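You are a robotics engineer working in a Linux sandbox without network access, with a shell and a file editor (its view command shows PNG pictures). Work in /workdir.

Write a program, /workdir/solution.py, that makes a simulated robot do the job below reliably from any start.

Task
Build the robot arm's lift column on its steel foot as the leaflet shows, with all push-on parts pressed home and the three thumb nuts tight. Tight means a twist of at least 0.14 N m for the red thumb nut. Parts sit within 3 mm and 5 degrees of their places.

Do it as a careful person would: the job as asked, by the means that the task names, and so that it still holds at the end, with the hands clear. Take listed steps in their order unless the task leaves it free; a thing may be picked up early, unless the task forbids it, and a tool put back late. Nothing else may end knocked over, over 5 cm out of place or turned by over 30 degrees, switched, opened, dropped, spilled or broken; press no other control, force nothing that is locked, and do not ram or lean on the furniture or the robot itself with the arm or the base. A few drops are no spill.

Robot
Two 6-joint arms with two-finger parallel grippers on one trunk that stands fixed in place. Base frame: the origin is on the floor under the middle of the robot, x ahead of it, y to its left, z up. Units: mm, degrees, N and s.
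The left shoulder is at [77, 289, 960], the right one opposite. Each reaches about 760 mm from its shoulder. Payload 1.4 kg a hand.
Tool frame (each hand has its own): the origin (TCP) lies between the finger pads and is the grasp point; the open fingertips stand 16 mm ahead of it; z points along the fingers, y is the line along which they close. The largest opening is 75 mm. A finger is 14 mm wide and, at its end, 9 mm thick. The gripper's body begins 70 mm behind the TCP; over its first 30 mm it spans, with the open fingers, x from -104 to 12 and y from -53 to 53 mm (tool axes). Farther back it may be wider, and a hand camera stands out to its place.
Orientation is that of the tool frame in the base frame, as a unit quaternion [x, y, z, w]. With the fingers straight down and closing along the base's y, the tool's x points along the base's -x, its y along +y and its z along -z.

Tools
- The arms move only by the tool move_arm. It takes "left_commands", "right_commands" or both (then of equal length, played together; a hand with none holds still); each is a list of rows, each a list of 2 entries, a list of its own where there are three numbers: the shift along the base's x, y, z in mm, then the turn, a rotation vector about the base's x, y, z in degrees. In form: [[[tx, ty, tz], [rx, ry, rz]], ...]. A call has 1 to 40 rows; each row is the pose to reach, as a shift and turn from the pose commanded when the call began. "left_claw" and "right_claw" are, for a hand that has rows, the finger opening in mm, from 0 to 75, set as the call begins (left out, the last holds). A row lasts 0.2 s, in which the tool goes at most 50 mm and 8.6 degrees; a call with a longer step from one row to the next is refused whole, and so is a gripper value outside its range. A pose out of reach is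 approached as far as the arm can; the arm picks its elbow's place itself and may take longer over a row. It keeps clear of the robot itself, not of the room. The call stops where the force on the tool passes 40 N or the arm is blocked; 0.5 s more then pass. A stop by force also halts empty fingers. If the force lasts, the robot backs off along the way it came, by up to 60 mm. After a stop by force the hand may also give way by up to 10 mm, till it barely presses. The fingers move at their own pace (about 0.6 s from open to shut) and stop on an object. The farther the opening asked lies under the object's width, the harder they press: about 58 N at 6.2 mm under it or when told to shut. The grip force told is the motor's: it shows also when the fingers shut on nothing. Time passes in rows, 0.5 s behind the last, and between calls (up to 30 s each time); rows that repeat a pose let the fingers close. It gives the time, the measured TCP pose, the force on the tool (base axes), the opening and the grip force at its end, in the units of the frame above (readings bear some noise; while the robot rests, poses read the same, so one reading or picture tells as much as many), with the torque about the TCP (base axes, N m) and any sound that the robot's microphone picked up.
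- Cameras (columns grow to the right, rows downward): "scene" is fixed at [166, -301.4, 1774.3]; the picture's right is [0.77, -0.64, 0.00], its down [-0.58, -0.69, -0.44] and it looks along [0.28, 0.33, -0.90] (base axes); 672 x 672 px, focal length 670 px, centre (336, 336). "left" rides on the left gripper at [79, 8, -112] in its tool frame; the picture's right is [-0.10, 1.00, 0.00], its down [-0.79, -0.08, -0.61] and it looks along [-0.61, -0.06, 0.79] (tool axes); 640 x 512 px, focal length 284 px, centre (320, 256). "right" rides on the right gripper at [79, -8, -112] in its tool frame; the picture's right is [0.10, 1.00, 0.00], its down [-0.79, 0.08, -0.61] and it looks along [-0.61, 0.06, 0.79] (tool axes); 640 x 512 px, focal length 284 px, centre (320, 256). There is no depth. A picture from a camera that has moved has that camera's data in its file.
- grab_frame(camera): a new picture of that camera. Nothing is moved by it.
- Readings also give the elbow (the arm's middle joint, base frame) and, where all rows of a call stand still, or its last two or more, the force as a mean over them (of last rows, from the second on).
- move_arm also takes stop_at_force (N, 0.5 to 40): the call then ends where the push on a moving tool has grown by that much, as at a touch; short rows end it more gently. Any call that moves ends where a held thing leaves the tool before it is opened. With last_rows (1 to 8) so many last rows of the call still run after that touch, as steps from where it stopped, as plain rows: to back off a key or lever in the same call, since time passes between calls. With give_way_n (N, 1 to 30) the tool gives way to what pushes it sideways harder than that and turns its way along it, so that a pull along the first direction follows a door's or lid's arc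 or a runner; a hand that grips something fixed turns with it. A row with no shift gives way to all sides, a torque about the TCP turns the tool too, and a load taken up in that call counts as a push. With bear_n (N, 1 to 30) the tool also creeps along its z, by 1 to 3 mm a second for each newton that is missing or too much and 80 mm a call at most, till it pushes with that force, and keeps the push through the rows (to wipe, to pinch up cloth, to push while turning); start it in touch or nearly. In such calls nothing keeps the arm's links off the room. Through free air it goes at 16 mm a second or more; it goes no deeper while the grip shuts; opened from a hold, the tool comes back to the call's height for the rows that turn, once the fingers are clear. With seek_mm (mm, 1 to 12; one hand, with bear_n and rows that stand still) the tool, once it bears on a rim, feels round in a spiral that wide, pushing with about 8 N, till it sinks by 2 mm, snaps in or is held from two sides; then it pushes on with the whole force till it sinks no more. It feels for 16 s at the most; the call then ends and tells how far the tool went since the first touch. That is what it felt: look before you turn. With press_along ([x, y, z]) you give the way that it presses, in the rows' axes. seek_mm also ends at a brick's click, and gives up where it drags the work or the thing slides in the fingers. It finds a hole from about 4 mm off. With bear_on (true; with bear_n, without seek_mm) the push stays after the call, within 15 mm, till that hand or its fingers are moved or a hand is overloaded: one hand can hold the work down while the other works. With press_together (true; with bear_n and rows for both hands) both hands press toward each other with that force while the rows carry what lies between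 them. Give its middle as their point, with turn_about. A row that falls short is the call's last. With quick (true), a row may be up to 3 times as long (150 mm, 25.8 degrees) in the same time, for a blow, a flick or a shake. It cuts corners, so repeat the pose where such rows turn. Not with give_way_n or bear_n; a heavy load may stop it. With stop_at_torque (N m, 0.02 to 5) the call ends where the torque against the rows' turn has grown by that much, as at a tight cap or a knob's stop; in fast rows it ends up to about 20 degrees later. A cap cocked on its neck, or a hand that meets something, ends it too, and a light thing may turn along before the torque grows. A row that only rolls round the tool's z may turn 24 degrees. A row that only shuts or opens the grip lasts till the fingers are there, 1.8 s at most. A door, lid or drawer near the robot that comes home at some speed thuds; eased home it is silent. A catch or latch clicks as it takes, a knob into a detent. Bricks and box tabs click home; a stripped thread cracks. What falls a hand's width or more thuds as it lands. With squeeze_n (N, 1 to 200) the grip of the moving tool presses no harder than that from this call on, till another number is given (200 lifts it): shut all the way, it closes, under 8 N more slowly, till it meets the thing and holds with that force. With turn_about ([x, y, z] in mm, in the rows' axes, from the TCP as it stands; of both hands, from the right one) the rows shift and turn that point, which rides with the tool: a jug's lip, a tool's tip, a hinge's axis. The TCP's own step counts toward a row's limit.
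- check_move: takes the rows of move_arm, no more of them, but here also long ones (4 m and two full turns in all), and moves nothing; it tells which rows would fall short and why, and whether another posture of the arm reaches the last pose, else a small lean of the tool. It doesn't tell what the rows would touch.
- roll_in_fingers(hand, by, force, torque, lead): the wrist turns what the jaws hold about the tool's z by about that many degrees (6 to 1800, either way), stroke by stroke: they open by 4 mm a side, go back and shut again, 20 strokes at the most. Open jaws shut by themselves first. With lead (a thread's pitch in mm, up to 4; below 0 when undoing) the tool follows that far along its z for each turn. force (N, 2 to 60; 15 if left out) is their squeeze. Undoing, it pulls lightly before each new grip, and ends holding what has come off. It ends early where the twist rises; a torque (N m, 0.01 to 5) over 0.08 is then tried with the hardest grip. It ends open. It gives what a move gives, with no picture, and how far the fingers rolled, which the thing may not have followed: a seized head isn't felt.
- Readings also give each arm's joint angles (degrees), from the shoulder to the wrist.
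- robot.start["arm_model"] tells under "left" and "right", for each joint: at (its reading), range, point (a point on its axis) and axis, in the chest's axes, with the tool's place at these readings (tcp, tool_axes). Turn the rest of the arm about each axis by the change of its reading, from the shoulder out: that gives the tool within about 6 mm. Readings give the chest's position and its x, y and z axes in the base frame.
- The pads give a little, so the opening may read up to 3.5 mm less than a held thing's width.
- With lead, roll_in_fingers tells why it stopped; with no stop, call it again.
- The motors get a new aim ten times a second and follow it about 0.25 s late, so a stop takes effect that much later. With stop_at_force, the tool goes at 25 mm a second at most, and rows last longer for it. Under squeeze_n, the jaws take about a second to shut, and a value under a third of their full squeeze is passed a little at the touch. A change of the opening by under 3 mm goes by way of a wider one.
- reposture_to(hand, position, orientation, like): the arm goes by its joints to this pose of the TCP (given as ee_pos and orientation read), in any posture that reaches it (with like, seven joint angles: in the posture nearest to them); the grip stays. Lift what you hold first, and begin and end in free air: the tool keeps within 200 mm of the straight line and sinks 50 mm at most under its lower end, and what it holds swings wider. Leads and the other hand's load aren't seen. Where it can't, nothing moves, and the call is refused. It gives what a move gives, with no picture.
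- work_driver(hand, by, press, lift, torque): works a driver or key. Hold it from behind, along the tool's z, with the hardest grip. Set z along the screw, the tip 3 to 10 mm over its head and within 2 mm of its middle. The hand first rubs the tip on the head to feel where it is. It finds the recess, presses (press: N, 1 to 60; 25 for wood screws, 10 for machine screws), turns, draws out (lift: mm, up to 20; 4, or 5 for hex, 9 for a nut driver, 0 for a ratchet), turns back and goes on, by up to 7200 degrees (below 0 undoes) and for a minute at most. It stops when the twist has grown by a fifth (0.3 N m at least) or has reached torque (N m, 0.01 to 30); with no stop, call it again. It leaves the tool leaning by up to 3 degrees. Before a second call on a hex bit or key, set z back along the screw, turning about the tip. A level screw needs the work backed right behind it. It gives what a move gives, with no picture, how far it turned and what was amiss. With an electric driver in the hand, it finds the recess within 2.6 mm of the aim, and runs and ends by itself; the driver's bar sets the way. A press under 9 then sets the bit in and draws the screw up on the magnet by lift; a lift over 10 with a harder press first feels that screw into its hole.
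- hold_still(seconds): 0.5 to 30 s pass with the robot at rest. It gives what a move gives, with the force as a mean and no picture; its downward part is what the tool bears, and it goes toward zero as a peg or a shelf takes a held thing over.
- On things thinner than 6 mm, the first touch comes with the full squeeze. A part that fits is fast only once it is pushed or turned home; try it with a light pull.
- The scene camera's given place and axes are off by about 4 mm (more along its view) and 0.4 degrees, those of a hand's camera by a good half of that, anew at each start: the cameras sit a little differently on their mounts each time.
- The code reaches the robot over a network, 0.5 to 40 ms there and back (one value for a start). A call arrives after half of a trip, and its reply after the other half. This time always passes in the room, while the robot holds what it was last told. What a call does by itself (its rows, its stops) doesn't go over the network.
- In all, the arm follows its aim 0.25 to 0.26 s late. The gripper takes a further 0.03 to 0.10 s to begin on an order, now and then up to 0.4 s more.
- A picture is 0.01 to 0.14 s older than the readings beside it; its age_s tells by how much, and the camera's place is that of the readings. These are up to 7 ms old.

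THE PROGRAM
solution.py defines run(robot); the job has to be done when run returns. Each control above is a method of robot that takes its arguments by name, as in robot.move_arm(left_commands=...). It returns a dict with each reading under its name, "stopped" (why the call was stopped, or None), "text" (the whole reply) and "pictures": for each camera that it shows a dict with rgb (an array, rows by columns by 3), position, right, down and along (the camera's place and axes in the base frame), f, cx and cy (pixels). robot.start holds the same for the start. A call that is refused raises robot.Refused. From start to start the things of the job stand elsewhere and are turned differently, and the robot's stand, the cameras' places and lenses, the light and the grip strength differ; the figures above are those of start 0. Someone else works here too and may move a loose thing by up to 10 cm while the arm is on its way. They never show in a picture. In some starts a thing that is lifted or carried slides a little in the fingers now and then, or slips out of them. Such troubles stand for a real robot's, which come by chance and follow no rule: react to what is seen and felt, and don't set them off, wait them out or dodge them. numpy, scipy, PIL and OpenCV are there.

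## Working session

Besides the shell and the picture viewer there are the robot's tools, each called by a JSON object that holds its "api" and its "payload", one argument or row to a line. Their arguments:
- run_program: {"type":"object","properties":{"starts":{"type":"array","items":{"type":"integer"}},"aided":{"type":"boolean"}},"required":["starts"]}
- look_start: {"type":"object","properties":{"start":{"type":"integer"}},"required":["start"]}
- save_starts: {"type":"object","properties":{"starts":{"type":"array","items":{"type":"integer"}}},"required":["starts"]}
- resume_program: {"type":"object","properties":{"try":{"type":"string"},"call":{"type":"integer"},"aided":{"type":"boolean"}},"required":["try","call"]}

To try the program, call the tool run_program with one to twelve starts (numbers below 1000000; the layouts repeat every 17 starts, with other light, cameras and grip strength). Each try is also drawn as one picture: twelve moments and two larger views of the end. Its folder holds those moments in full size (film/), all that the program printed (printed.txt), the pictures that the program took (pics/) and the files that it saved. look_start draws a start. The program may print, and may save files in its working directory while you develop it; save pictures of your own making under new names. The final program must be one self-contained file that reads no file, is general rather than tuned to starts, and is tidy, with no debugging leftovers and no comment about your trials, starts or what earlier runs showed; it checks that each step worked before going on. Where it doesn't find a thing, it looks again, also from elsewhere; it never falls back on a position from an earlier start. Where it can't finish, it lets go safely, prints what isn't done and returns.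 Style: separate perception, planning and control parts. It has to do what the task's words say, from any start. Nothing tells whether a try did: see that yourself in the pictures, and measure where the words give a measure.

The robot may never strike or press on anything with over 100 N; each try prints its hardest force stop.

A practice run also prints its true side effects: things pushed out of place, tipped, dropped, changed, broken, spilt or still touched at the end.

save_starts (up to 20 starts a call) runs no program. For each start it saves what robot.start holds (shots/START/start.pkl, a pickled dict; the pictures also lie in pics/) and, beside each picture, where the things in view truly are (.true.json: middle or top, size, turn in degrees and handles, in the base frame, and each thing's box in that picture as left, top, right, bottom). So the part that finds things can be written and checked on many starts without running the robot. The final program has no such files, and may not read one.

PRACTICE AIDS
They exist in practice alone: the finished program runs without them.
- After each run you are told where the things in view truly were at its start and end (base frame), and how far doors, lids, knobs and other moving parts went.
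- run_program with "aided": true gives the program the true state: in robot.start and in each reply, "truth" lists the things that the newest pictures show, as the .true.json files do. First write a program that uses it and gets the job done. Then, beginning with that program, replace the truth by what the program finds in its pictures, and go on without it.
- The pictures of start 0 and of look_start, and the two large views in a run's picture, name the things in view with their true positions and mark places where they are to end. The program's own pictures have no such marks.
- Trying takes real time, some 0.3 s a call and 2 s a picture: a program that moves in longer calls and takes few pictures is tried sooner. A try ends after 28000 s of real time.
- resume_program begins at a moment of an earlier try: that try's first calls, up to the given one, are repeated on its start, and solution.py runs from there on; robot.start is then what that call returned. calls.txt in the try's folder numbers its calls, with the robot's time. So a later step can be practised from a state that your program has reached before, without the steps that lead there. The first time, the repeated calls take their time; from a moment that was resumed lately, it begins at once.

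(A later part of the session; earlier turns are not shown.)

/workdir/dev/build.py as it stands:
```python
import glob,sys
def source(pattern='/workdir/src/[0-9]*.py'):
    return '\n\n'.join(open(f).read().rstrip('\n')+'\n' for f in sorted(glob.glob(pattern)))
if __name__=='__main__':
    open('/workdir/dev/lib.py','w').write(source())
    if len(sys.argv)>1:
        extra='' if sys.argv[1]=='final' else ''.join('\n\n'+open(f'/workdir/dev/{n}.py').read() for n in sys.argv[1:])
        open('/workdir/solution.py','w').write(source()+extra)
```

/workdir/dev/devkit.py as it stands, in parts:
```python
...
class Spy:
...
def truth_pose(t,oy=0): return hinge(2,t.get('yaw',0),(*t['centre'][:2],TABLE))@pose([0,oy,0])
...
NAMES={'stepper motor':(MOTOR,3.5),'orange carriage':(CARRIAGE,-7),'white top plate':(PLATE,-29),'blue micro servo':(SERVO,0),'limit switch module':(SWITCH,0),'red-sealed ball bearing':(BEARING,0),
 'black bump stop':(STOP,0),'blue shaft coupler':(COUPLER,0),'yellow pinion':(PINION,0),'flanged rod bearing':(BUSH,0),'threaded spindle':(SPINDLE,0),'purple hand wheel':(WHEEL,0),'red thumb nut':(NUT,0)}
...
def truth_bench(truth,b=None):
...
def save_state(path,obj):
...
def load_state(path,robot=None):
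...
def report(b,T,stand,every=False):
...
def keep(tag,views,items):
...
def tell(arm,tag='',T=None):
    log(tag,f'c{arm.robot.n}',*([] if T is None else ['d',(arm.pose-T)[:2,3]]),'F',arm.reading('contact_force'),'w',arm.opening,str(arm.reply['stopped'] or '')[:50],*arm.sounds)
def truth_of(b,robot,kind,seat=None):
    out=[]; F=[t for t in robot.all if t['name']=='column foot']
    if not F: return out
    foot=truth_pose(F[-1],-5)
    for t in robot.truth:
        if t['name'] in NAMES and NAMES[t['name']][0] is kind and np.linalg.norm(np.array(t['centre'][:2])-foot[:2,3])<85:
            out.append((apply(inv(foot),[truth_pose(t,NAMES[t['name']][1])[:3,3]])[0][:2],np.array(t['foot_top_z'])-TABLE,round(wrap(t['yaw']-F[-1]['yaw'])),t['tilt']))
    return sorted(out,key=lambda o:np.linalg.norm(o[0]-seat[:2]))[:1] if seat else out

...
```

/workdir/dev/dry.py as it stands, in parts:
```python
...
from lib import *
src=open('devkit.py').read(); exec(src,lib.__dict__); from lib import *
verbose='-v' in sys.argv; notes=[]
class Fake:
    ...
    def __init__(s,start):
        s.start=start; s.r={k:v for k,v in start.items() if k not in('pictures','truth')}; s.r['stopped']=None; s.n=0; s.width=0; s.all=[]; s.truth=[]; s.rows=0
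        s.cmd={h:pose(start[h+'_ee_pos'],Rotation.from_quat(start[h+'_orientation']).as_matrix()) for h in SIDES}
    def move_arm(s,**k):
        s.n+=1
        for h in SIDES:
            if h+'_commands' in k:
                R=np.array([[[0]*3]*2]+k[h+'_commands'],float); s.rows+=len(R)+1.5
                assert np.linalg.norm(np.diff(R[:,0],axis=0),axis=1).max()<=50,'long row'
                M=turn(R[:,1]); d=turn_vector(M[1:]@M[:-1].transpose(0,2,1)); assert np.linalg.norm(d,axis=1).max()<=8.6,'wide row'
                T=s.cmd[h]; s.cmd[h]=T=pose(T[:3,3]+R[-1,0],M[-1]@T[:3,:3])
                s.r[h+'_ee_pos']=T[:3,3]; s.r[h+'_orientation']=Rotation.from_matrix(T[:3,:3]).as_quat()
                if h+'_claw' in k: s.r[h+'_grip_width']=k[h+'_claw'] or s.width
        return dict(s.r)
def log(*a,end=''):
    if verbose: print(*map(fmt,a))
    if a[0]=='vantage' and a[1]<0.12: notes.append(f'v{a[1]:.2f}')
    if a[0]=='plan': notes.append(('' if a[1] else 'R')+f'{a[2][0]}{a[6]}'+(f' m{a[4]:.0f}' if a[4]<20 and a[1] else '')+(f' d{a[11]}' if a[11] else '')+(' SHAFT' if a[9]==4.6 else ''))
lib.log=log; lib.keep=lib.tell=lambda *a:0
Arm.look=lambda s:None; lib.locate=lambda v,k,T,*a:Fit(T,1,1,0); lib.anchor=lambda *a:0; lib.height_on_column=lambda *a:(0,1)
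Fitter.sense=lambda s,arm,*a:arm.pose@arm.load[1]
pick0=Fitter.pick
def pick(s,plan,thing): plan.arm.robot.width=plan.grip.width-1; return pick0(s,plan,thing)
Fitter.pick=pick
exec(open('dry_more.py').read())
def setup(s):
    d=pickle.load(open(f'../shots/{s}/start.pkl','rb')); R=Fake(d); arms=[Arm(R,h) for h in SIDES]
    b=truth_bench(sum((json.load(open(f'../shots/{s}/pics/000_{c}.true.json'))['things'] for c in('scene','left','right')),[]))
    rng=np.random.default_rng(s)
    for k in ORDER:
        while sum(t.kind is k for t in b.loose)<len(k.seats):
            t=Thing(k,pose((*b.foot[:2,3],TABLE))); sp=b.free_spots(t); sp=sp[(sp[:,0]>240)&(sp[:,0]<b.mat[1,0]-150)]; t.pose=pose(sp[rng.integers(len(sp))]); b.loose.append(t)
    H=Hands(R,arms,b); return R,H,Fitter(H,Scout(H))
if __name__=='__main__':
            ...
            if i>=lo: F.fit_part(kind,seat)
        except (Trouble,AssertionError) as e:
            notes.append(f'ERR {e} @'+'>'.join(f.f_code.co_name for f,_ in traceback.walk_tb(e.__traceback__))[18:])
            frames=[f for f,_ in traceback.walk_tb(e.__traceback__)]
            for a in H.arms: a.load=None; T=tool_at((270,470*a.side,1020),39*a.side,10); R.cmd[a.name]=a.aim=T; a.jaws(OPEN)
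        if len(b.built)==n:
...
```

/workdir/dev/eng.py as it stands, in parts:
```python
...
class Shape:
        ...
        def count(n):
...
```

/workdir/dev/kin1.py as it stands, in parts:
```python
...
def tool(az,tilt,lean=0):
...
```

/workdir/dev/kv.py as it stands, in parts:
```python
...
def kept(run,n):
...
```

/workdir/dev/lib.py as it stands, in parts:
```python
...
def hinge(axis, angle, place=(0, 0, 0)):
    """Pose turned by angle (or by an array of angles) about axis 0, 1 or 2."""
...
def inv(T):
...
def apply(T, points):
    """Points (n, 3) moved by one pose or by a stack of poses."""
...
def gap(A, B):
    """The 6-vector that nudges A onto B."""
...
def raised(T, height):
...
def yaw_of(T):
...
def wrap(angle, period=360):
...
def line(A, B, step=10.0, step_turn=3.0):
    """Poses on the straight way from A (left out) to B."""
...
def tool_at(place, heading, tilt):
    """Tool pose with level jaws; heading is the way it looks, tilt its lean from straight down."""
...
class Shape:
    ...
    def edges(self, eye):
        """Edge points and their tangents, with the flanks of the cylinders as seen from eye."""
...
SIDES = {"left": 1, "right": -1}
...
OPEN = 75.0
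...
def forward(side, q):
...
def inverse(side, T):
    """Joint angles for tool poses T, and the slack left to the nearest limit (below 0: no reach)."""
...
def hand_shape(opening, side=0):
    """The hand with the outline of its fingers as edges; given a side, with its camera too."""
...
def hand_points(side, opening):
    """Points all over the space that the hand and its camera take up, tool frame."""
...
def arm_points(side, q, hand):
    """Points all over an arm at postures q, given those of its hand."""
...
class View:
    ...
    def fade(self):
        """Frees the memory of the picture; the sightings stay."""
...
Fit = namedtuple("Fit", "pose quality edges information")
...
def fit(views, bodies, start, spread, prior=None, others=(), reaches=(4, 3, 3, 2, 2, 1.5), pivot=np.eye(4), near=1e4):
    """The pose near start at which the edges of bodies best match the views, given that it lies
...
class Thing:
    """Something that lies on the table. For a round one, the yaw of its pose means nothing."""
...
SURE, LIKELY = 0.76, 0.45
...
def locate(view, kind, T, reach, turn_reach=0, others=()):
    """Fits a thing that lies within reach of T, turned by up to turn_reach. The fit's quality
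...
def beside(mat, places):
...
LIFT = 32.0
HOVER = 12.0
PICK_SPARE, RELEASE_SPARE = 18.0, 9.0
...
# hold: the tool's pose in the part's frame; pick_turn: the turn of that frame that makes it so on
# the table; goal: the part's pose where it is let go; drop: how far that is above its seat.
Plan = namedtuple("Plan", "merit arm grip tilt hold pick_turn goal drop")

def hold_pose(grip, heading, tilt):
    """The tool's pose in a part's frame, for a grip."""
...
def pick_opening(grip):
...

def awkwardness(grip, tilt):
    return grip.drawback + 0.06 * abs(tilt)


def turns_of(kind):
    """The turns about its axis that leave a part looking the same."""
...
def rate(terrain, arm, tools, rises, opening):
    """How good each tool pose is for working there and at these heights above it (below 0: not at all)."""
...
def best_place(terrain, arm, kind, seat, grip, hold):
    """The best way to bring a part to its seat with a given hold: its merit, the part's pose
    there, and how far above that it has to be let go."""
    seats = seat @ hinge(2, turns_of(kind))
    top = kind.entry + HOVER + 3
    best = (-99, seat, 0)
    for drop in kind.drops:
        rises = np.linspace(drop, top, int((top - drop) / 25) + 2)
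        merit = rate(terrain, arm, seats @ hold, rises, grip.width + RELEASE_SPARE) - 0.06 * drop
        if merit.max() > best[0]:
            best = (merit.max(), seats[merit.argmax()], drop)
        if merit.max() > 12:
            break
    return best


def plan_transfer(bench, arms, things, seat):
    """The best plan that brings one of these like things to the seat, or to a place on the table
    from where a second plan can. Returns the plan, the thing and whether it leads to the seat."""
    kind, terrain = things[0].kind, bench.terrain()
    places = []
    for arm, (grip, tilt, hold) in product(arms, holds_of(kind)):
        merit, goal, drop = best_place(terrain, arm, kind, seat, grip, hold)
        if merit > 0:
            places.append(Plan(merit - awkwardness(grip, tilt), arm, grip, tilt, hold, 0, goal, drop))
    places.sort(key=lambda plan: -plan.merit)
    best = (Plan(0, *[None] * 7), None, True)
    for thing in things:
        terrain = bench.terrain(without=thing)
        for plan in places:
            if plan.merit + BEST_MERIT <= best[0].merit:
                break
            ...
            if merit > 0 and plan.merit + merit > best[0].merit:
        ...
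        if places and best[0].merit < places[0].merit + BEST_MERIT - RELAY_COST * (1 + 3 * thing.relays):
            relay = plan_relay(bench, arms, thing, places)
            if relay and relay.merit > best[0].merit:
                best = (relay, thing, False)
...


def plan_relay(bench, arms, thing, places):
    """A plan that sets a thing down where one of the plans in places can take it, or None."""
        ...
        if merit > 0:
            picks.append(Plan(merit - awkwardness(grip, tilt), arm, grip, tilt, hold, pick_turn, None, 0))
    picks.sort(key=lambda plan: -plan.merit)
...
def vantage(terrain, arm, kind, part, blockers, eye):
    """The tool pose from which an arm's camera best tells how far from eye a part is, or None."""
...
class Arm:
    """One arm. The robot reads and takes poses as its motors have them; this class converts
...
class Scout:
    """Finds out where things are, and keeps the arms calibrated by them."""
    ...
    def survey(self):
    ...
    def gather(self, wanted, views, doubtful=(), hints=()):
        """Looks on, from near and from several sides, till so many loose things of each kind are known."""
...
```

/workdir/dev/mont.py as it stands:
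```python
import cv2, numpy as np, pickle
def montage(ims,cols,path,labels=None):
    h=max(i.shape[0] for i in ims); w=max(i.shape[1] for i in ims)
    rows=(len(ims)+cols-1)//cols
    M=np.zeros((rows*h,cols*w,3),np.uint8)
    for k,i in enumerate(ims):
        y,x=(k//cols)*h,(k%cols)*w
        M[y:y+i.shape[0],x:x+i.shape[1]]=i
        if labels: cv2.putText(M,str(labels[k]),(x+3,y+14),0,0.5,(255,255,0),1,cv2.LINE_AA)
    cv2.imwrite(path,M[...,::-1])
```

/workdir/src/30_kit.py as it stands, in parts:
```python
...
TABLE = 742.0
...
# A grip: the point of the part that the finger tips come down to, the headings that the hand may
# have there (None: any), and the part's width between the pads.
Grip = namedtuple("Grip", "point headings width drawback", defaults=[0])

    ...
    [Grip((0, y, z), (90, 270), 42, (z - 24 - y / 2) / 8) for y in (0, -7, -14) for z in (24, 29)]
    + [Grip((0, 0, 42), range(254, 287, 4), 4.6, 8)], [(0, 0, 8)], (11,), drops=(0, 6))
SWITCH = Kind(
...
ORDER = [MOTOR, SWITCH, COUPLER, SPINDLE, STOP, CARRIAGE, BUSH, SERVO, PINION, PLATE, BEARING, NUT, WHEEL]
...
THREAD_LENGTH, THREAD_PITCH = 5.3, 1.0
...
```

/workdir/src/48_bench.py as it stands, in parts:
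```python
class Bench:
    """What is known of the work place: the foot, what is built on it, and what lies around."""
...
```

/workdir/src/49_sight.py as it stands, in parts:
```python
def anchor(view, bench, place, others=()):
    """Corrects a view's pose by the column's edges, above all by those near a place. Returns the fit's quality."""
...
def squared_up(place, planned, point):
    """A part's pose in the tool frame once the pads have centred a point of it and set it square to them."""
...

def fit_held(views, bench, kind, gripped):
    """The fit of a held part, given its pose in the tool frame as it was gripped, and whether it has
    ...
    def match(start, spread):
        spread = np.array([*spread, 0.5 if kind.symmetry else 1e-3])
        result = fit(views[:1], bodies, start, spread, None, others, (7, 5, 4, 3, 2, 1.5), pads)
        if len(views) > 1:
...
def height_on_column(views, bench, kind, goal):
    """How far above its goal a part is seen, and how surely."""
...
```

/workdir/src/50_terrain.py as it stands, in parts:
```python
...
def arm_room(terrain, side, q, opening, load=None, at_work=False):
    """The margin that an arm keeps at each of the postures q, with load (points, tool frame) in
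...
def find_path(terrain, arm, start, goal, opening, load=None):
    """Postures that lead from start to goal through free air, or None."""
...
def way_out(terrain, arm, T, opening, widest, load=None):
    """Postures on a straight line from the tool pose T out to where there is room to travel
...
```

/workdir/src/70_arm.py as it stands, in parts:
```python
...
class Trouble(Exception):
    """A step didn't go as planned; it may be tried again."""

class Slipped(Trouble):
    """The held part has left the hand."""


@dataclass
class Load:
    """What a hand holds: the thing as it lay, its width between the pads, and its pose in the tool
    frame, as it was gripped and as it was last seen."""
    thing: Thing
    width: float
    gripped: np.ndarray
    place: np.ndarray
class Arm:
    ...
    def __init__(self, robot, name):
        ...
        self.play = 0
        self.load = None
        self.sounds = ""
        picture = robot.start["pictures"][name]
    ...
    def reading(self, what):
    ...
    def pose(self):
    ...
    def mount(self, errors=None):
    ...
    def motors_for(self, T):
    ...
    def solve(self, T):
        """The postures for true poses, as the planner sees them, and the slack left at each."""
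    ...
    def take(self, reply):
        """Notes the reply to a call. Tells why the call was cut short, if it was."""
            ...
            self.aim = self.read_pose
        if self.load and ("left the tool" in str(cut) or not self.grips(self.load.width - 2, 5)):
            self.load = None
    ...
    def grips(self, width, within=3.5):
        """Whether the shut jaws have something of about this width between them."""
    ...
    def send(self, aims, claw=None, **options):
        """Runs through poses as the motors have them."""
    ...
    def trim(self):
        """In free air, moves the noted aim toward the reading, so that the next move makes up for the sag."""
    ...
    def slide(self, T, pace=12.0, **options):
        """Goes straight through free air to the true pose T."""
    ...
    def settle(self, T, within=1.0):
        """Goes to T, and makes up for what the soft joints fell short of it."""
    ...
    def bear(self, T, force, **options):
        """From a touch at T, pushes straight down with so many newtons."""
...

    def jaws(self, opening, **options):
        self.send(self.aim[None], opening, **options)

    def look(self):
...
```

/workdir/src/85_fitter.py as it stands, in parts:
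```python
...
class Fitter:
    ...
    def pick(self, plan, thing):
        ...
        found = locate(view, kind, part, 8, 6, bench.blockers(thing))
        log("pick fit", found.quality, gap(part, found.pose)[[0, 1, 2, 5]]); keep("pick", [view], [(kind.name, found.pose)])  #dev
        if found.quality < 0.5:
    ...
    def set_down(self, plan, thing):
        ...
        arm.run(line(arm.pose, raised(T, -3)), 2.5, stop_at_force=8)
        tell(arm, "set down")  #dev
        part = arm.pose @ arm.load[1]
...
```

```bash
cd /workdir; cat > dev/ed.py <<'EOF'
def sub(path, a, b, n=1):
    path=path if path.startswith('/') else [p for p in __import__('glob').glob(f'/workdir/src/{path}*')][0]
    s=open(path).read(); assert s.count(a)>=1, (path,a); assert n==0 or s.count(a)==n,(path,a,s.count(a)); open(path,'w').write(s.replace(a,b))
EOF
cd dev; python - <<'EOF'
from ed import sub
sub('30','''# have there (None: any), and the part's width between the pads.
Grip = namedtuple("Grip", "point headings width drawback", defaults=[0])''','''# have there (None: any), the part's width between the pads, and how far it may swivel there.
Grip = namedtuple("Grip", "point headings width drawback swivel", defaults=[0, 0.5])''')
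sub('30','4.6, 8)]','4.6, 8, 4)]')
sub('49','def fit_held(views, bench, kind, gripped):','def fit_held(views, bench, kind, gripped, swivel):')
sub('49','0.5 if kind.symmetry else 1e-3])\n        result = fit(views[:1]','swivel if kind.symmetry else 1e-3])\n        result = fit(views[:1]')
sub('70','''the thing as it lay, its width between the pads, and its pose in the tool
    frame, as it was gripped and as it was last seen."""
    thing: Thing
    width: float''','''the thing as it lay, the grip, and the thing's pose in the tool frame,
    as it was gripped and as it was last seen."""
    thing: Thing
    grip: Grip''')
sub('70','self.grips(self.load.width - 2, 5)','self.grips(self.load.grip.width, 6)')
g='55'
sub(g,'''# the table; goal: the part's pose where it is let go; drop: how far that is above its seat.
Plan = namedtuple("Plan", "merit arm grip tilt hold pick_turn goal drop")''','''# the table; goal: the part's pose at its seat; drop: how far above that it is let go; stroke: how
# far the hand can turn it there.
Plan = namedtuple("Plan", "merit arm grip tilt hold pick_turn goal drop stroke", defaults=[None] * 5 + [0, 0, 0])''')
sub(g,'''def awkwardness(grip, tilt):
    return grip.drawback + 0.06 * abs(tilt)
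''','''def awkwardness(arm, grip, tilt, failed):
    """What speaks against a hold, given the plans that have failed."""
    alike = sum(plan.arm is arm and plan.grip is grip and abs(plan.tilt - tilt) < 12 for plan in failed)
    return grip.drawback + 0.06 * abs(tilt) + 3 * alike
''')
sub(g,'''there, and how far above that it has to be let go."""
    seats = seat @ hinge(2, turns_of(kind))
    top = kind.entry + HOVER + 3
    best = (-99, seat, 0)
''','''there, how far above that it has to be let go, and how far it can be turned."""
    seats = seat @ hinge(2, turns_of(kind))
    top = kind.entry + HOVER + 3
    if kind.joint == "screws":
        merit = rate(terrain, arm, seats @ hold, (0, top), grip.width + RELEASE_SPARE)
        strokes = turns_of(kind)[3:14]
        merit = np.minimum.accumulate([np.roll(merit, k) for k in range(14)])[3:] - 500 / strokes[:, None]
        length, first = np.unravel_index(merit.argmax(), merit.shape)
        return merit.max(), seats[first], 0, strokes[length]
    best = (-99, seat, 0, 0)
''')
sub(g,'best = (merit.max(), seats[merit.argmax()], drop)','best = (merit.max(), seats[merit.argmax()], drop, 0)')
sub(g,'def plan_transfer(bench, arms, things, seat):','def plan_transfer(bench, arms, things, seat, failed):')
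sub(g,'''        merit, goal, drop = best_place(terrain, arm, kind, seat, grip, hold)
        if merit > 0:
            places.append(Plan(merit - awkwardness(grip, tilt), arm, grip, tilt, hold, 0, goal, drop))''','''        merit, *place = best_place(terrain, arm, kind, seat, grip, hold)
        if merit > 0:
            places.append(Plan(merit - awkwardness(arm, grip, tilt, failed), arm, grip, tilt, hold, 0, *place))''')
sub(g,'best = (Plan(0, *[None] * 7), None, True)','best = (Plan(-50), None, True)')
sub(g,'plan_relay(bench, arms, thing, places)\n            if','plan_relay(bench, arms, thing, places, failed)\n            if')
sub(g,'def plan_relay(bench, arms, thing, places):','def plan_relay(bench, arms, thing, places, failed):')
sub(g,'Plan(merit - awkwardness(grip, tilt), arm, grip, tilt, hold, pick_turn, None, 0)','Plan(merit - awkwardness(arm, grip, tilt, failed), arm, grip, tilt, hold, pick_turn)')
sub(g,'defaults=[None] * 5 + [0, 0, 0]','defaults=[None] * 6 + [0, 0]')
EOF
cat > ../src/75_hands.py <<'EOF'
class Hands:
    """Both arms at the bench: moves that keep clear of what is on it, and of each other."""

    def __init__(self, arms, bench):
        self.arms, self.bench = arms, bench

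    def partner(self, arm):
        return self.arms[arm is self.arms[0]]

    def terrain(self, arm, sweep=()):
        """What an arm has to keep clear of, with its partner as it stands and at the tool poses of sweep."""
        other = self.partner(arm)
        hand = hand_points(other.side, round(other.opening))[::3]
        hand = hand if other.load is None else np.vstack([hand, other.cargo])
        postures = inverse(other.side, np.array([other.pose, *sweep]))[0]
        return self.bench.terrain(points=arm_points(other.side, postures, hand).reshape(-1, 3))

    def route(self, arm, T, opening):
        """The postures out of where the hand is, through free air, and in to T, each with a pace; or None."""
        terrain, widest = self.terrain(arm), max(arm.opening, opening)
        out = way_out(terrain, arm, arm.pose, arm.opening, widest, arm.cargo)
        back = way_out(terrain, arm, T, opening, widest, arm.cargo)[::-1]
        between = find_path(terrain, arm, out[-1], back[0], widest, arm.cargo)
        return None if between is None else [(out, 18), (between, 30 if arm.load else 38), (back, 16)]

    def travel(self, arm, T, opening=None, first=True):
        """Takes the tool to T, and sets the opening on the way. If need be, the partner makes way."""
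        opening = None if opening is None or abs(opening - arm.opening) < 1 else opening
        legs = self.route(arm, T, opening or arm.opening)
        if legs is None and first:
            self.park(self.partner(arm), first=False)
            legs = self.route(arm, T, opening or arm.opening)
        if legs is None:
            raise Trouble("there is no free way")
        for part, claw in [(legs, None)] if opening is None else [(legs[:1], None), (legs[1:2], opening), (legs[2:], None)]:
            postures = np.vstack([leg for leg, _ in part])
            if len(postures) > 1 or claw is not None:
                pace = np.concatenate([np.full(len(leg), pace) for leg, pace in part])
                cut = arm.run(forward(arm.side, postures), pace, claw=claw)
                arm.trim()
                if cut: tell(arm, "CUT")  #dev
                if cut and np.linalg.norm(gap(arm.pose, forward(arm.side, postures[-1]))[:3]) > 15:
                    raise Trouble(f"the {arm.name} arm was stopped: {cut}")

    def park(self, arm, first=True):
        T = tool_at((270, 470 * arm.side, 1020), 39 * arm.side, 10)
        if np.linalg.norm(arm.pose[:3, 3] - T[:3, 3]) > 30:
            self.travel(arm, T, None if arm.load else OPEN, first)

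    def observe(self, arm, kind, part, sweep=()):
        """Brings the other arm to where it best sees a part, clear of the sweep; returns that arm, or None."""
        other = self.partner(arm)
        blockers = self.bench.blockers() + [(hand_shape(round(arm.opening), arm.side), arm.pose, 1.0)]
        T = vantage(self.terrain(other, sweep), other, kind, part, blockers, (arm.pose @ arm.mount())[:3, 3])
        with suppress(Trouble):
            if T is not None:
                self.travel(other, T, OPEN, first=False)
                return other
        self.park(other, first=False)
        return None
EOF
cat > ../src/85_insertion.py <<'EOF'
# ======================================================================================
# Control: putting a held part on
# ======================================================================================

# Where a part that has met a rim is tried next, in mm from where the pictures put it. It is looked
# at anew before each round.
DITHER = [[(0, 0), (0, 0.9), (0.8, -0.5), (-0.8, -0.5)], [(0, 0), (0, -1.3), (1.1, 0.7), (-1.1, 0.7)],
          [(1.9, 0), (0, 1.9), (-1.9, 0), (0, -1.9), (1.4, 1.4), (-1.4, -1.4), (1.4, -1.4), (-1.4, 1.4)]]
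SEATED = 2.2


class Insertion:
    """Slides the part that a hand holds on to its seat, while the other hand's camera watches.
    Heights are those of the part above its seat; tool is the tool's pose for the seat itself."""

    def __init__(self, hands, plan):
        self.hands, self.bench, self.plan = hands, hands.bench, plan
        self.arm, self.load, self.goal = plan.arm, plan.arm.load, plan.goal
        self.kind, self.watcher = self.load.thing.kind, None
        self.tool = self.goal @ inv(self.load.place)

    @property
    def height(self):
        return self.arm.pose[2, 3] - self.tool[2, 3]

    def sweep(self):
        """The further poses that the tool will take."""
        return ()

    def run(self):
        arm, kind, level = self.arm, self.kind, self.kind.entry
        self.hands.travel(arm, raised(self.tool, level + HOVER))
        self.watcher = self.hands.observe(arm, kind, raised(self.goal, level + 4), self.sweep())
        for _ in range(3):
            arm.sounds, slipped = "", False
            try:
                self.work_on([gate for gate in kind.gates if self.plan.drop + 4 < gate <= level])
            except Slipped:
                slipped = True
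            except Trouble:
                if self.withdraw():
                    raise
            self.release()
            height, sureness = self.inspect()
            log("seen at", height, sureness, arm.sounds, "truth", truth_of(self.bench, arm.robot, kind, self.goal))  #dev
            if sureness < LIKELY and slipped:
                raise Slipped("it slipped out of the fingers")
            if sureness < LIKELY or height < SEATED + 2 * arm.clicked:
                return
            self.regrip(height)
            level = height + 3
        raise Failure("it won't go home")

    def views(self, height):
        """A view from each hand, placed by the column's own edges."""
        views, part = [hand.look() for hand in (self.arm, self.watcher) if hand], raised(self.goal, height)
        before, quality = [view.tool for view in views], []  #dev
        for view in views:
            view.blockers += [(hand_shape(views[0].opening, self.arm.side), views[0].tool, 0.6)] * (view.arm is self.watcher)
            held = part if self.arm.load is None else views[0].tool @ self.load.place
            q = anchor(view, self.bench, part[:3, 3], [(self.kind.shape, held, 1.5)])
            quality.append(q)  #dev
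        log("anchor", quality, *[(view.tool - T)[:3, 3] for view, T in zip(views, before)], end="")  #dev
        return views

    def sense(self, height):
        """Where the held part is seen, which is about so high."""
        views, load = self.views(height), self.load
        held, slid = fit_held(views, self.bench, self.kind, load.gripped, load.grip.swivel)
        keep("sense", views, [(self.kind.name, held.pose)])  #dev
        if held.quality > 0.25:
            load.place = inv(views[0].tool) @ held.pose
            load.gripped = load.place if slid else load.gripped
        return views[0].tool @ load.place

    def align(self, height):
        """Brings the part right over its seat, at this height."""
        arm, terrain = self.arm, self.bench.terrain()
        for attempt in range(4):
            seen = self.sense(height)
            goal = self.goal if self.kind.symmetry else self.goal @ hinge(2, yaw_of(inv(self.goal) @ seen))
            off, self.tool = gap(raised(goal, height), seen), goal @ inv(seen) @ arm.pose
            log("off", off, "truth", truth_of(self.bench, arm.robot, self.kind, self.goal))  #dev
            q, slack = arm.solve(raised(goal @ inv(self.load.place), np.linspace(self.plan.drop + 2, height, 4)))
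            if slack.min() < -1 or arm_room(terrain, arm.side, q, arm.opening, at_work=True).min() < 0:
                raise Trouble("it lies badly in the hand")
            if np.linalg.norm(off[:2]) < 1.5 and abs(off[2]) < 3 and np.linalg.norm(off[3:]) < 1.2:
                break
            arm.settle(raised(self.tool, height))

    def shift(self, *heights, limit=14):
        """Goes straight up or down through these heights, till it meets something."""
        heights = [self.height, *heights]
        way = np.concatenate([np.linspace(a, b, int(abs(a - b) / 8) + 2)[1:] for a, b in zip(heights, heights[1:])])
        self.arm.run(raised(self.tool, way), 4.5, stop_at_force=limit)
        log(f"{heights[-1]:.0f}:{self.height:.1f}", (self.arm.pose - self.tool)[:2, 3], self.arm.reading("contact_force")[2], self.arm.sounds, end=";")  #dev

    def work_on(self, gates):
        for gate in gates:
            if gate != gates[0]:
                self.shift(gate + 5)
                if self.height > gate + 10:
                    return
            self.pass_gate(gate, look=gate == gates[0] or bool(self.kind.symmetry))
        self.finish()

    def pass_gate(self, gate, look):
        """Works the part past a rim: where it meets that, it is lifted and tried beside."""
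        for offsets in DITHER:
            if look:
                self.align(gate + 4)
            centre, look = self.tool, True
            for offset in offsets:
                self.tool = pose((*offset, 0)) @ centre
                if self.passes(gate):
                    return
                self.arm.run(raised(self.tool, np.array([self.height + 4, gate + 8])), 6, stop_at_force=14)
        raise Trouble("it doesn't find its way in")

    def passes(self, gate):
        self.shift(gate + 3, max(gate - 6, self.plan.drop))
        return self.height < gate - 3

    def finish(self):
        self.shift(self.plan.drop or -1.5)
        if not self.plan.drop and self.height < 6:
            self.press((12, 20, 30))

    def press(self, forces):
        """Presses harder and harder till the part clicks, or is found to rest on a rim."""
        for force in forces:
            if self.arm.clicked or (force > 12 and self.height > SEATED + 1):
                break
            self.arm.bear(self.tool, force)
            tell(self.arm, f"bear {force} at {self.height:.1f}", self.tool)  #dev
        home = self.arm.clicked or self.height < 0.5
        self.arm.bear(raised(self.tool, max(self.height, 0)), 0)
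        return home

    def withdraw(self):
        """Lifts the part clear of the column; tells whether it came."""
        self.shift(self.kind.entry + HOVER)
        self.arm.trim()
        return self.height > self.kind.entry + 3

    def release(self):
        above = min(self.height + 25, self.kind.entry + HOVER)
        self.arm.let_go(self.load.grip.width + RELEASE_SPARE)
        self.arm.slide(raised(self.tool, above))

    def inspect(self):
        views = self.views(0)
        keep("done", views, [(self.kind.name, self.goal)])  #dev
        return height_on_column(views, self.bench, self.kind, self.goal)

    def regrip(self, height):
        """Takes hold again of a part that has stuck on its way down."""
        self.shift(max(height, self.plan.drop), limit=10)
        if abs(self.height - height) > 6 or not self.arm.take_hold(self.load):
            raise Failure("it has stuck where the hand can't take it")


class PushOn(Insertion):
    """A part that has to be pressed till it clicks."""

    def passes(self, gate):
        return (super().passes(gate) or gate < 8) and self.press((6, 11, 17, 24))

    def finish(self):
        if not self.arm.clicked:
            self.press((11, 17, 24))


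class ScrewOn(Insertion):
    """A nut, which the hand turns down stroke by stroke."""

    TWIST = 0.2
    angle = 0

    def turned(self, angles):
        """The tool's poses once it has gone round the stud by these angles."""
        return self.goal @ hinge(2, angles) @ inv(self.goal) @ self.tool

    def sweep(self):
        return self.turned(-np.arange(0, self.plan.stroke + 1, 12))

    def swing(self, angle, height, wait=0, step=14, **options):
        """Takes the hand round the stud to an angle, after waiting for so many rows. Tells why it stopped short."""
        n = int(abs(angle - self.angle) / step) + 1
        poses = raised(self.turned(np.r_[np.full(wait + 1, self.angle), np.linspace(self.angle, angle, n + 1)[1:]]), height)
        cut = self.arm.send(forward(self.arm.side, self.arm.motors_for(poses)[0]), quick=step > 8, **options)
        self.angle = angle + wrap(yaw_of(self.arm.pose @ inv(poses[-1]))) * bool(cut)
        log(f"swing {self.angle:.0f} z {height:.1f}", (self.arm.pose - raised(self.turned(self.angle), height))[:3, 3], self.arm.reading("contact_force"), str(self.arm.reading("wrist_torque")[2]), self.arm.opening, str(cut or "")[17:70], self.arm.sounds)  #dev
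        return cut

    def passes(self, gate):
        """Turns the nut on the stud's end, and tries by a light pull whether the thread has taken."""
        self.shift(gate + 3, THREAD_LENGTH - 2.5)
        self.swing(-self.plan.stroke, THREAD_LENGTH - 2.5, step=8)
        before = self.height
        self.swing(self.angle, THREAD_LENGTH + 8, 1, 8)
        log("pull", before, self.height)  #dev
        if self.height < THREAD_LENGTH + 5:
            return True
        self.swing(0, THREAD_LENGTH + 8)
        return False

    def stroke(self, height, **options):
        self.swing(0, height + 0.5, 1, claw=self.load.grip.width + RELEASE_SPARE)
        return self.swing(-self.plan.stroke, height, claw=0, **options)

    def finish(self):
        """Runs the nut down with a light grip, then turns it till the twist has twice been reached."""
        lead, reached = self.plan.stroke / 360 * THREAD_PITCH, 0
        self.swing(self.angle, THREAD_LENGTH - 1, step=8)
        self.arm.load = None
        for height in np.arange(THREAD_LENGTH - 2 * lead, 0.2, -lead):
            self.stroke(height, wait=3, squeeze_n=18)
        for attempt in range(int(4 / lead)):
            cut = self.stroke(0, wait=5, step=6, squeeze_n=30 + 8 * (attempt * lead > 2), stop_at_torque=self.TWIST)
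            reached = reached + 1 if "torque" in str(cut) else 0
            if reached == 2:
                break
        self.tool, self.angle = self.turned(self.angle), 0
        if reached < 2:
            self.release()
            raise Failure("it doesn't get tight")


JOINTS = {"slides": Insertion, "clicks": PushOn, "screws": ScrewOn}
EOF
rm ../src/85_fitter.py
cat > ../src/88_fitter.py <<'EOF'
# ======================================================================================
# Control: fetching parts
# ======================================================================================

class Fitter:
    """Takes parts from the table and brings them to the column."""

    def __init__(self, hands, scout):
        self.hands, self.scout, self.bench = hands, scout, hands.bench
        self.last_seen = []

    def lose(self, thing, reason):
        self.bench.loose.remove(thing)
        self.last_seen.append(thing.pose)
        raise Trouble(reason)

    def pick(self, plan, thing):
        arm, kind, bench = plan.arm, thing.kind, self.bench
        self.hands.park(self.hands.partner(arm))
        expected = thing.pose @ hinge(2, plan.pick_turn)
        self.hands.travel(arm, raised(expected @ plan.hold, LIFT), pick_opening(plan.grip))
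        view = arm.look()
        found = locate(view, kind, expected, 8, 6, bench.blockers(thing))
        log("pick fit", found.quality, gap(expected, found.pose)); keep("pick", [view], [(kind.name, found.pose)])  #dev
        if found.quality < 0.5:
            self.lose(thing, "it isn't where it was")
        lying = Thing(kind, hinge(2, yaw_of(found.pose), found.pose[:3, 3]), relays=thing.relays)
        T = lying.pose @ plan.hold
        if np.linalg.norm(gap(expected @ plan.hold, T)) > 6:
            q, slack = arm.solve(raised(T, np.array([0, 15, LIFT])))
            if slack.min() < 0 or arm_room(bench.terrain(thing), arm.side, q, arm.opening, at_work=True).min() < 0:
                bench.loose[bench.loose.index(thing)] = lying
                raise Trouble("it has been moved")
        if arm.run(raised(T, np.array([LIFT * 0.7, 4])), 10, stop_at_force=12) and arm.pose[2, 3] > T[2, 3] + 7:
            tell(arm, "TOUCH", T)  #dev
            arm.slide(raised(T, LIFT))
            self.lose(thing, "something is in the way")
        arm.trim()
        arm.slide(T, 4)
        place = squared_up(inv(arm.pose) @ found.pose, inv(plan.hold), plan.grip.point)
        log("hold", gap(inv(plan.hold), place))  #dev
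        if not arm.take_hold(Load(lying, plan.grip, place, place)):
            arm.let_go(pick_opening(plan.grip))
            arm.slide(raised(T, LIFT))
            self.lose(thing, "the fingers have missed it")
        bench.loose.remove(thing)
        arm.slide(raised(T, LIFT))

    def set_down(self, arm, spot):
        """Puts the held part on the table."""
        load, T = arm.load, spot @ inv(arm.load.place)
        self.hands.travel(arm, raised(T, LIFT))
        arm.slide(raised(T, 6))
        arm.run(line(arm.pose, raised(T, -3)), 2.5, stop_at_force=8)
        tell(arm, "set down", T)  #dev
        part = arm.pose @ load.place
        self.bench.loose.append(Thing(load.thing.kind, hinge(2, yaw_of(part), (*part[:2, 3], spot[2, 3])), relays=load.thing.relays + 1))
        arm.let_go(pick_opening(load.grip))
        arm.slide(raised(T, LIFT))

    def put_back(self):
        for arm in self.hands.arms:
            if arm.load:
                self.hands.park(self.hands.partner(arm))
                self.set_down(arm, arm.load.thing.pose)

    def stock(self, kind, count):
        """The loose parts of a kind; if fewer than count are known, the others are looked for."""
        self.scout.gather({kind: count}, [], hints=self.last_seen)
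        self.last_seen = []
        things = [thing for thing in self.bench.loose if thing.kind is kind]
        if not things:
            raise Failure("it can't be found")
        return things

    def fit_part(self, kind, seat):
        bench, failed, reason = self.bench, [], None
        for _ in range(10):
            plan = None
            try:
                self.put_back()
                things = self.stock(kind, len(kind.seats) - kind.seats.index(seat))
                plan, thing, direct = plan_transfer(bench, self.hands.arms, things, bench.foot @ pose(seat), failed)
                if not thing:
                    raise Failure("it is out of reach")
                log("plan", direct, plan.arm.name, "merit", plan.merit, "tilt", plan.tilt, "grip", plan.grip.point, plan.grip.width, "drop", plan.drop, "stroke", plan.stroke, "heading", wrap(yaw_of(plan.goal @ plan.hold) - 180), "t", plan.arm.robot.clock)  #dev
                self.pick(plan, thing)
                if direct:
                    JOINTS[kind.joint](self.hands, plan).run()
                    bench.built.append((kind.shape, inv(bench.foot) @ plan.goal))
                    return
                self.set_down(plan.arm, plan.goal)
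            except Trouble as trouble:
                log("TROUBLE", repr(trouble), where(trouble))  #dev
                reason = trouble
                if isinstance(trouble, Slipped):
                    self.last_seen.append(hinge(2, 0, (*trouble.place[:2], TABLE)))
                elif plan and not self.last_seen:
                    failed.append(plan)
        raise Failure(f"it failed time and again: {reason}")
EOF
cat > ../src/90_job.py <<'EOF'
# ======================================================================================
# The job
# ======================================================================================

def run(robot):
    hands = Hands([Arm(robot, name) for name in SIDES], Bench())
    scout = Scout(hands)
    fitter, steps = Fitter(hands, scout), [(kind, seat) for kind in ORDER for seat in kind.seats]
    try:
        scout.survey()
        while steps:
            fitter.fit_part(*steps[0])
            steps.pop(0)
    except (Trouble, Failure) as reason:
        print(f"Stopped at the {steps[0][0].name}: {reason}.")
    with suppress(Trouble):
        fitter.put_back()
    for arm in hands.arms:
        with suppress(Trouble):
            hands.park(arm)
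    print("Not fitted: " + ", ".join(kind.name for kind, _ in steps) + "." if steps else "The lift column is built.")
EOF
python - <<'EOF'
from ed import sub
sub('70','''class Slipped(Trouble):
    """The held part has left the hand."""
''','''class Slipped(Trouble):
    """The held part has left the hand, above this place."""

    def __init__(self, place):
        super().__init__("it slipped out of the fingers")
        self.place = place


class Failure(Exception):
    """A step can't be done."""
''')
sub('70','''            self.load = None
            raise Slipped("it slipped out of the fingers")''','''            place, self.load = (self.pose @ self.load.place)[:3, 3], None
            raise Slipped(place)''')
sub('70','''    def jaws(self, opening, **options):
        self.send(self.aim[None], opening, **options)
''','''    def take_hold(self, load):
        """Shuts the jaws; tells whether the load is between them."""
        self.send(self.aim[None], 0, squeeze_n=200)
        tell(self, "shut")  #dev
        self.load = load if self.grips(load.grip.width) else None
        return self.load is not None

    def let_go(self, opening):
        self.load = None
        self.send(self.aim[None], opening)
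        self.trim()
''')
sub('85','''            arm.sounds, slipped = "", False''','''            arm.sounds, slip = "", None''')
sub('85','''            except Slipped:
                slipped = True''','''            except Slipped as slipped:
                slip = slipped''')
sub('85','''            if sureness < LIKELY and slipped:
                raise Slipped("it slipped out of the fingers")''','''            if sureness < LIKELY and slip:
                raise slip''')
s=open('devkit.py').read()
s=s[:s.index('def truth_of')]+'''def truth_of(b,robot,kind,goal):
    out=[]; F=[t for t in robot.all if t['name']=='column foot']
    if not F: return out
    foot=truth_pose(F[-1],-5); seat=inv(b.foot)@goal
    for t in robot.truth:
        if t['name'] in NAMES and NAMES[t['name']][0] is kind and np.linalg.norm(np.array(t['centre'][:2])-foot[:2,3])<85:
            out.append((apply(inv(foot),[truth_pose(t,NAMES[t['name']][1])[:3,3]])[0][:2]-seat[:2,3],np.array(t['foot_top_z'])-TABLE-seat[2,3],round(wrap(t['yaw']-F[-1]['yaw'],180))*bool(kind.symmetry),t['tilt']))
    return sorted(out,key=lambda o:np.linalg.norm(o[0]))[0] if out else ()
def where(e): return '>'.join(f'{f.f_code.co_name}:{n}' for f,n in traceback.walk_tb(e.__traceback__))
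'''
s=s.replace("*arm.sounds)","arm.sounds)")
open('devkit.py','w').write(s)
EOF
cat > exp11.py <<'EOF'
def run(robot):
    sys.stdout=open('log.txt','w',buffering=1); robot=Spy(robot)
    import os,glob
    no=os.getcwd().split('start')[-1]; cfg=json.load(open('/workdir/dev/cfg.json')); cfg=cfg.get(no,cfg); i=-1
    try:
        if cfg.get('state'):
            S,robot.n=load_state(cfg['state'],robot)[:2]; H=S.hands
            for a in H.arms: a.reply=robot.start if 'left_ee_pos' in robot.start else a.reply; a.sounds=''
        else:
            H=Hands([Arm(robot,h) for h in SIDES],Bench()); S=Scout(H); S.survey()
            if robot.all: report(truth_bench(robot.all),H.bench.loose,H.bench.stand)
            else: print(len(H.bench.loose),'found')
        F=Fitter(H,S); STEPS=[(k,s) for k in ORDER for s in k.seats]
        for i in cfg['list'] if 'list' in cfg else range(*cfg['steps']):
            kind,seat=STEPS[i]; save_state(f'state{i}.pkl',(S,robot.n)); print('==',i,kind.name,seat,'call',robot.n,'t',robot.clock,'cpu',round(time.process_time()))
            F.fit_part(kind,seat)
            for v in S.views: v.fade()
            if robot.clock>cfg.get('until',9999): break
        for a in H.arms: H.park(a)
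        save_state(f'state{i+1}.pkl',(S,robot.n)); print('== 99 end call',robot.n,'t',robot.clock)
    except Exception as e:
        print('ERR',repr(e)[:200],where(e),'t',robot.clock)
        for v in S.views: v.fade()
        save_state('error.pkl',(S,robot.n))
EOF
python - <<'EOF'
s=open('/workdir/dev/dry.py').read()
a=s.index("lib.log=log"); b=s.index("def setup")
s=s[:a]+'''lib.log=log; lib.keep=lib.tell=lambda *a:0
Insertion.sense=lambda s,h:s.arm.pose@s.load.place; Insertion.inspect=lambda s:(0,1)
Arm.look=lambda s:None; lib.locate=lambda v,k,T,*a:Fit(T,1,1,0)
ScrewOn.passes=lambda s,g:(s.swing(-s.plan.stroke,3,step=8),True)[1]
pick0=Fitter.pick
def pick(s,plan,thing): plan.arm.robot.width=plan.grip.width-1; return pick0(s,plan,thing)
Fitter.pick=pick
'''+s[b:]
s=s.replace("s.rows=0","s.rows=0; s.clock=0").replace("H=Hands(R,arms,b)","H=Hands(arms,b)").replace("except (Trouble,AssertionError)","except (Trouble,Failure,AssertionError)").replace("a.jaws(OPEN)","a.let_go(OPEN)")
s=s.replace("<=8.6,'wide row'","<=(25 if k.get('quick') else 8.6),'wide row'").replace("        return dict(s.r)","        return dict(s.r,stopped='torque' if 'stop_at_torque' in k else None)")
s=s.replace("(' SHAFT' if a[9]==4.6 else ''))","(' SHAFT' if a[9]==4.6 else '')+(f' s{a[13]:.0f}' if a[13] else ''))\n    if a[0]=='TROUBLE': notes.append(f'TR {a[1][8:40]} {a[2][14:]}')")
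open('/workdir/dev/dry.py','w').write(s)
EOF
cat ../tmp/o1.txt ../tmp/o2.txt | cut -c1-400; pkill -f dry.py; python build.py devkit exp11; time python dry.py 0-19 6
```

```text
S 2: moto Rl8 r60; swit Rr45 l32; coup r56; spin r45; stop l45 d60; stop r45 d30; stop l-21; carr l-21; bear l60 m13; bear r32; bear r51; serv r39; pini r39; plat l45; bear l45 d3; nut r39; nut r32; nut r45; | calls 442 t 713 cpu 68
S 5: moto r-15 d6 SHAFT; swit r32; coup r-5; spin r24; stop r-21; stop r-21; stop r45 d30; carr r16 d45; bear r32; bear r39; bear r-18; serv r8; pini r8; plat l32; bear r16 d3; nut r8; nut l16; nut r32; | calls 415 t 664 cpu 73
S 9: moto Rl16 r-21; swit r32; coup r-21; spin l8; stop l8 d45; stop r-26; stop l-21; carr l-26; bear l-18; bear r32; bear l-18; serv r-10; pini r32; plat l8; bear l0 d3; nut l8; nut l0; nut r45; | calls 441 t 722 cpu 85
S 12: moto Rl16 l-18; swit l-5; coup Rr0 l-5; spin r32; stop r-21; stop l16 d60; stop r16 d60; carr l8 d45; bear r-21; bear l32; bear r45; serv Rl0 ERR no free way @pick>pick>park>travel; pini r32; plat l8; bear l8 d3; nut l8; nut l8; nut r39; | calls 408 t 661 cpu 75
S 14: moto Rl39 r60; swit r32; coup r56; spin r39; stop l24 d60; stop r-21; stop l39 d45; carr l24 d45; bear r45; bear r32; bear r45; serv r39; pini r-10; plat l32 ERR no free way @pick>pick>park>travel; bear r32 d3; nut l24; nut r16; nut r32; | calls 392 t 620 cpu 64
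S 11: moto ERR out of reach @; swit r-18; coup r-15; spin r24; stop r-21; stop r-21; S 3: moto Rr16 r-5 m11 d6 SHAFT; swit Rr-10 r24; coup r0; spin r8; stop l8 d60; stop r-21; stop r16 d60; carr l-18 d45; bear r-18; bear r39; bear r-15; serv r8; pini l-5; plat l8 ERR no free way @pick>pick>park>travel; bear r16 d3; nut l8; nut r8; nut l32; | calls 409 t 677 cpu 102
S 4: moto Rl8 l-18 d6 SHAFT; swit r32; coup r-15; spin r8; stop r-21; stop r-21; stop l8 d60; carr r8 d45; bear r-18; bear r-18; bear l32; serv r32; pini r0; plat l16; bear r8 d3; nut r16; nut l24; nut l32; | calls 424 t 699 cpu 93
S 10: moto l51 m16; swit r32; coup r-15; spin r16; stop l-21; stop r16 d60; stop l-21; carr l16 d45; bear r24; bear r45; bear l32; serv Rl0 l32; pini l0; plat l32; bear r16 d3; nut r16; nut r8; nut r24; | calls 421 t 683 cpu 70
S 16: moto r-21 m19 d6 SHAFT; swit r32; coup r-15; spin r24; stop r-21; stop r-21; stop r16 d60; carr r16 d45; bear r-21; bear r39; bear r24; serv r39; pini r0; plat l24; bear r24 d3; nut r16; nut r16; nut r16; | calls 412 t 670 cpu 64
S 0: moto Rr-18 l60; swit r32; coup r56; spin r39; stop l45 d60; stop r-26; stop r39 d60; carr l45; bear l51; bear r45; bear r56; serv r39; pini r-10; plat l45; bear r24 d3; nut r32; nut l32; nut l39; | calls 425 t 683 cpu 64
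S 1: moto l56; swit l-10; coup r-15; spin r16; 
S 6: Traceback (most recent call last):
  File "/workdir/dev/dry.py", line 48, in <module>
    if i>=lo: F.fit_part(kind,seat)
              ~~~~~~~~~~^^^^^^^^^^^
  File "/workdir/dev/lib.py", line 2112, in fit_part
    things = self.stock(kind, len(kind.seats) - kind.seats.index(seat))
  File "/workdir/dev/lib.py", line 2099, in stock
    self.scout.gather({kind: count}, [], hints=self.last_seen)
    ~~~~~~~~~~~~~~~~~^^^^^^^^^^^^^^^^^^^^^^^^^^^^^^^^^^^^^^^^^
  File "/workdir/dev/lib.py", line 1796, in gather
    self.bench.unseen = [self.beyond]
                         ^^^^^^^^^^^
AttributeError: 'Scout' object has no attribute 'beyond'

real	0m1.393s
user	0m1.480s
sys	0m0.117s
```

```bash
cd /workdir/dev; sed -i 's/^pick0=Fitter.pick/Scout.gather=lambda *a,**k:None\npick0=Fitter.pick/' dry.py; time python dry.py 0-19 6
```

```text
S 6: moto Rr32 l60; swit r32; coup r-15; spin r39; stop l-26; stop r-21; stop l45 d30; carr l45; bear l45; bear r51; bear l-18; serv r39; pini r39; plat l16; bear l16 d3; nut l24 s132; nut l24 s132; nut l32 s144 v0.12; whee l32; | calls 471 t 995 cpu 67
real	1m8.434s
user	1m7.107s
sys	0m1.516s
```

```bash
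cd /workdir/dev; cat > t30.py <<'EOF'
# replay held fits on kept views
from kv import *
import lib
lib.log=log
run=sys.argv[1]
for i,ks in [(4,(24,25,26)),(5,(30,31,32,33)),(6,(37,38,39)),(1,(8,9,10)),(7,(43,44))]:
    S,n=load_state(f'../runs/{run}/state{i}.pkl')[:2]; b=S.bench
    kind=[k for k in ORDER for s in k.seats][i]
    for k in ks:
        V,items=kept(run,k); P=items[0][1]
        V[1].blockers.append((hand_shape(V[0].opening,V[0].side),V[0].tool,0.6))
        place=inv(V[0].tool)@P
        if k==ks[0]:
            tilt={4:-21,5:-21,6:45,1:32,7:39}[i]; g=kind.grips[0]; h=hold_pose(g,yaw_of(inv(place))+180 if not kind.symmetry else round((yaw_of(inv(place))+180)/90)*90,tilt); gripped=inv(h)
        t=time.time(); print(i,k,end=''); fit_held(V,b,kind,gripped,0.5); 
print(time.time()-t)
EOF
python t30.py 022_start6
```

```text
4 24  held 0.62 [0.3 0.3 1.5 -0.2 -0.9 0.0] slid 0.65 [-0.2 0.3 2.2 -0.3 -4.4 -0.0]
4 25  held 0.56 [0.3 0.3 1.6 -0.1 -0.5 -0.0] slid 0.75 [-0.1 0.4 2.4 -0.1 -5.3 -0.0]
4 26  held 0.57 [-0.2 0.6 2.5 0.1 -0.5 0.0] slid 0.70 [-0.2 0.6 3.1 -0.1 -5.6 0.0]
5 30  held 0.70 [-1.2 -0.2 1.7 -0.1 -0.2 -0.0] slid 0.68 [-1.2 -0.3 1.9 -0.1 -1.0 -0.0]
5 31  held 0.63 [-1.3 -0.3 1.8 -0.1 -0.2 -0.0] slid 0.65 [-1.9 -0.2 3.1 0.1 -5.0 0.0]
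5 32  held 0.62 [-1.1 -0.2 1.4 -0.0 -0.4 0.0] slid 0.60 [-1.9 -0.1 3.0 -0.0 -5.9 0.0]
5 33  held 0.54 [-1.1 -0.1 1.9 -0.1 -0.4 0.0] slid 0.65 [-2.0 -0.2 3.2 -0.0 -6.2 0.0]
6 37  held 0.55 [-1.7 0.4 0.9 -0.0 1.5 0.0] slid 0.58 [-2.9 0.6 1.1 0.2 2.7 0.0]
6 38  held 0.40 [-2.3 0.7 1.3 -0.2 0.4 -0.0] slid 0.47 [-2.5 0.7 1.1 0.0 2.8 -0.0]
6 39  held 0.49 [-2.2 0.6 1.0 -0.1 1.0 0.0] slid 0.62 [-2.5 0.7 1.1 -0.0 2.9 -0.0]
1 8  held 0.56 [-2.8 0.0 0.6 0.1 0.0 0.0] slid 0.54 [-3.0 0.0 0.6 0.1 -1.3 -0.0]
1 9  held 0.61 [-2.3 -0.1 0.5 0.1 -0.2 -0.0] slid 0.58 [-2.7 -0.0 0.5 0.0 -3.1 -0.0]
1 10  held 0.55 [-2.2 0.1 0.3 0.1 -0.2 -0.1] slid 0.55 [-2.7 0.0 0.5 0.0 -3.1 -0.0]
7 43  held 0.75 [-1.5 0.5 0.6 0.2 0.1 0.6] slid 0.75 [-1.5 0.5 0.6 0.2 0.2 0.6]
7 44  held 0.79 [-1.3 0.6 0.6 0.2 0.2 0.5] slid 0.79 [-1.3 0.6 0.6 0.2 0.2 0.5]
1.0276093482971191
```

```bash
cd /workdir/dev; python kv.py 022_start6 36 5 n 24:1 25:1 26:1 27:1 30:1 31:1 33:1 34:1 37:1 38:1 39:1 40:1
```

```text
(no output)
```

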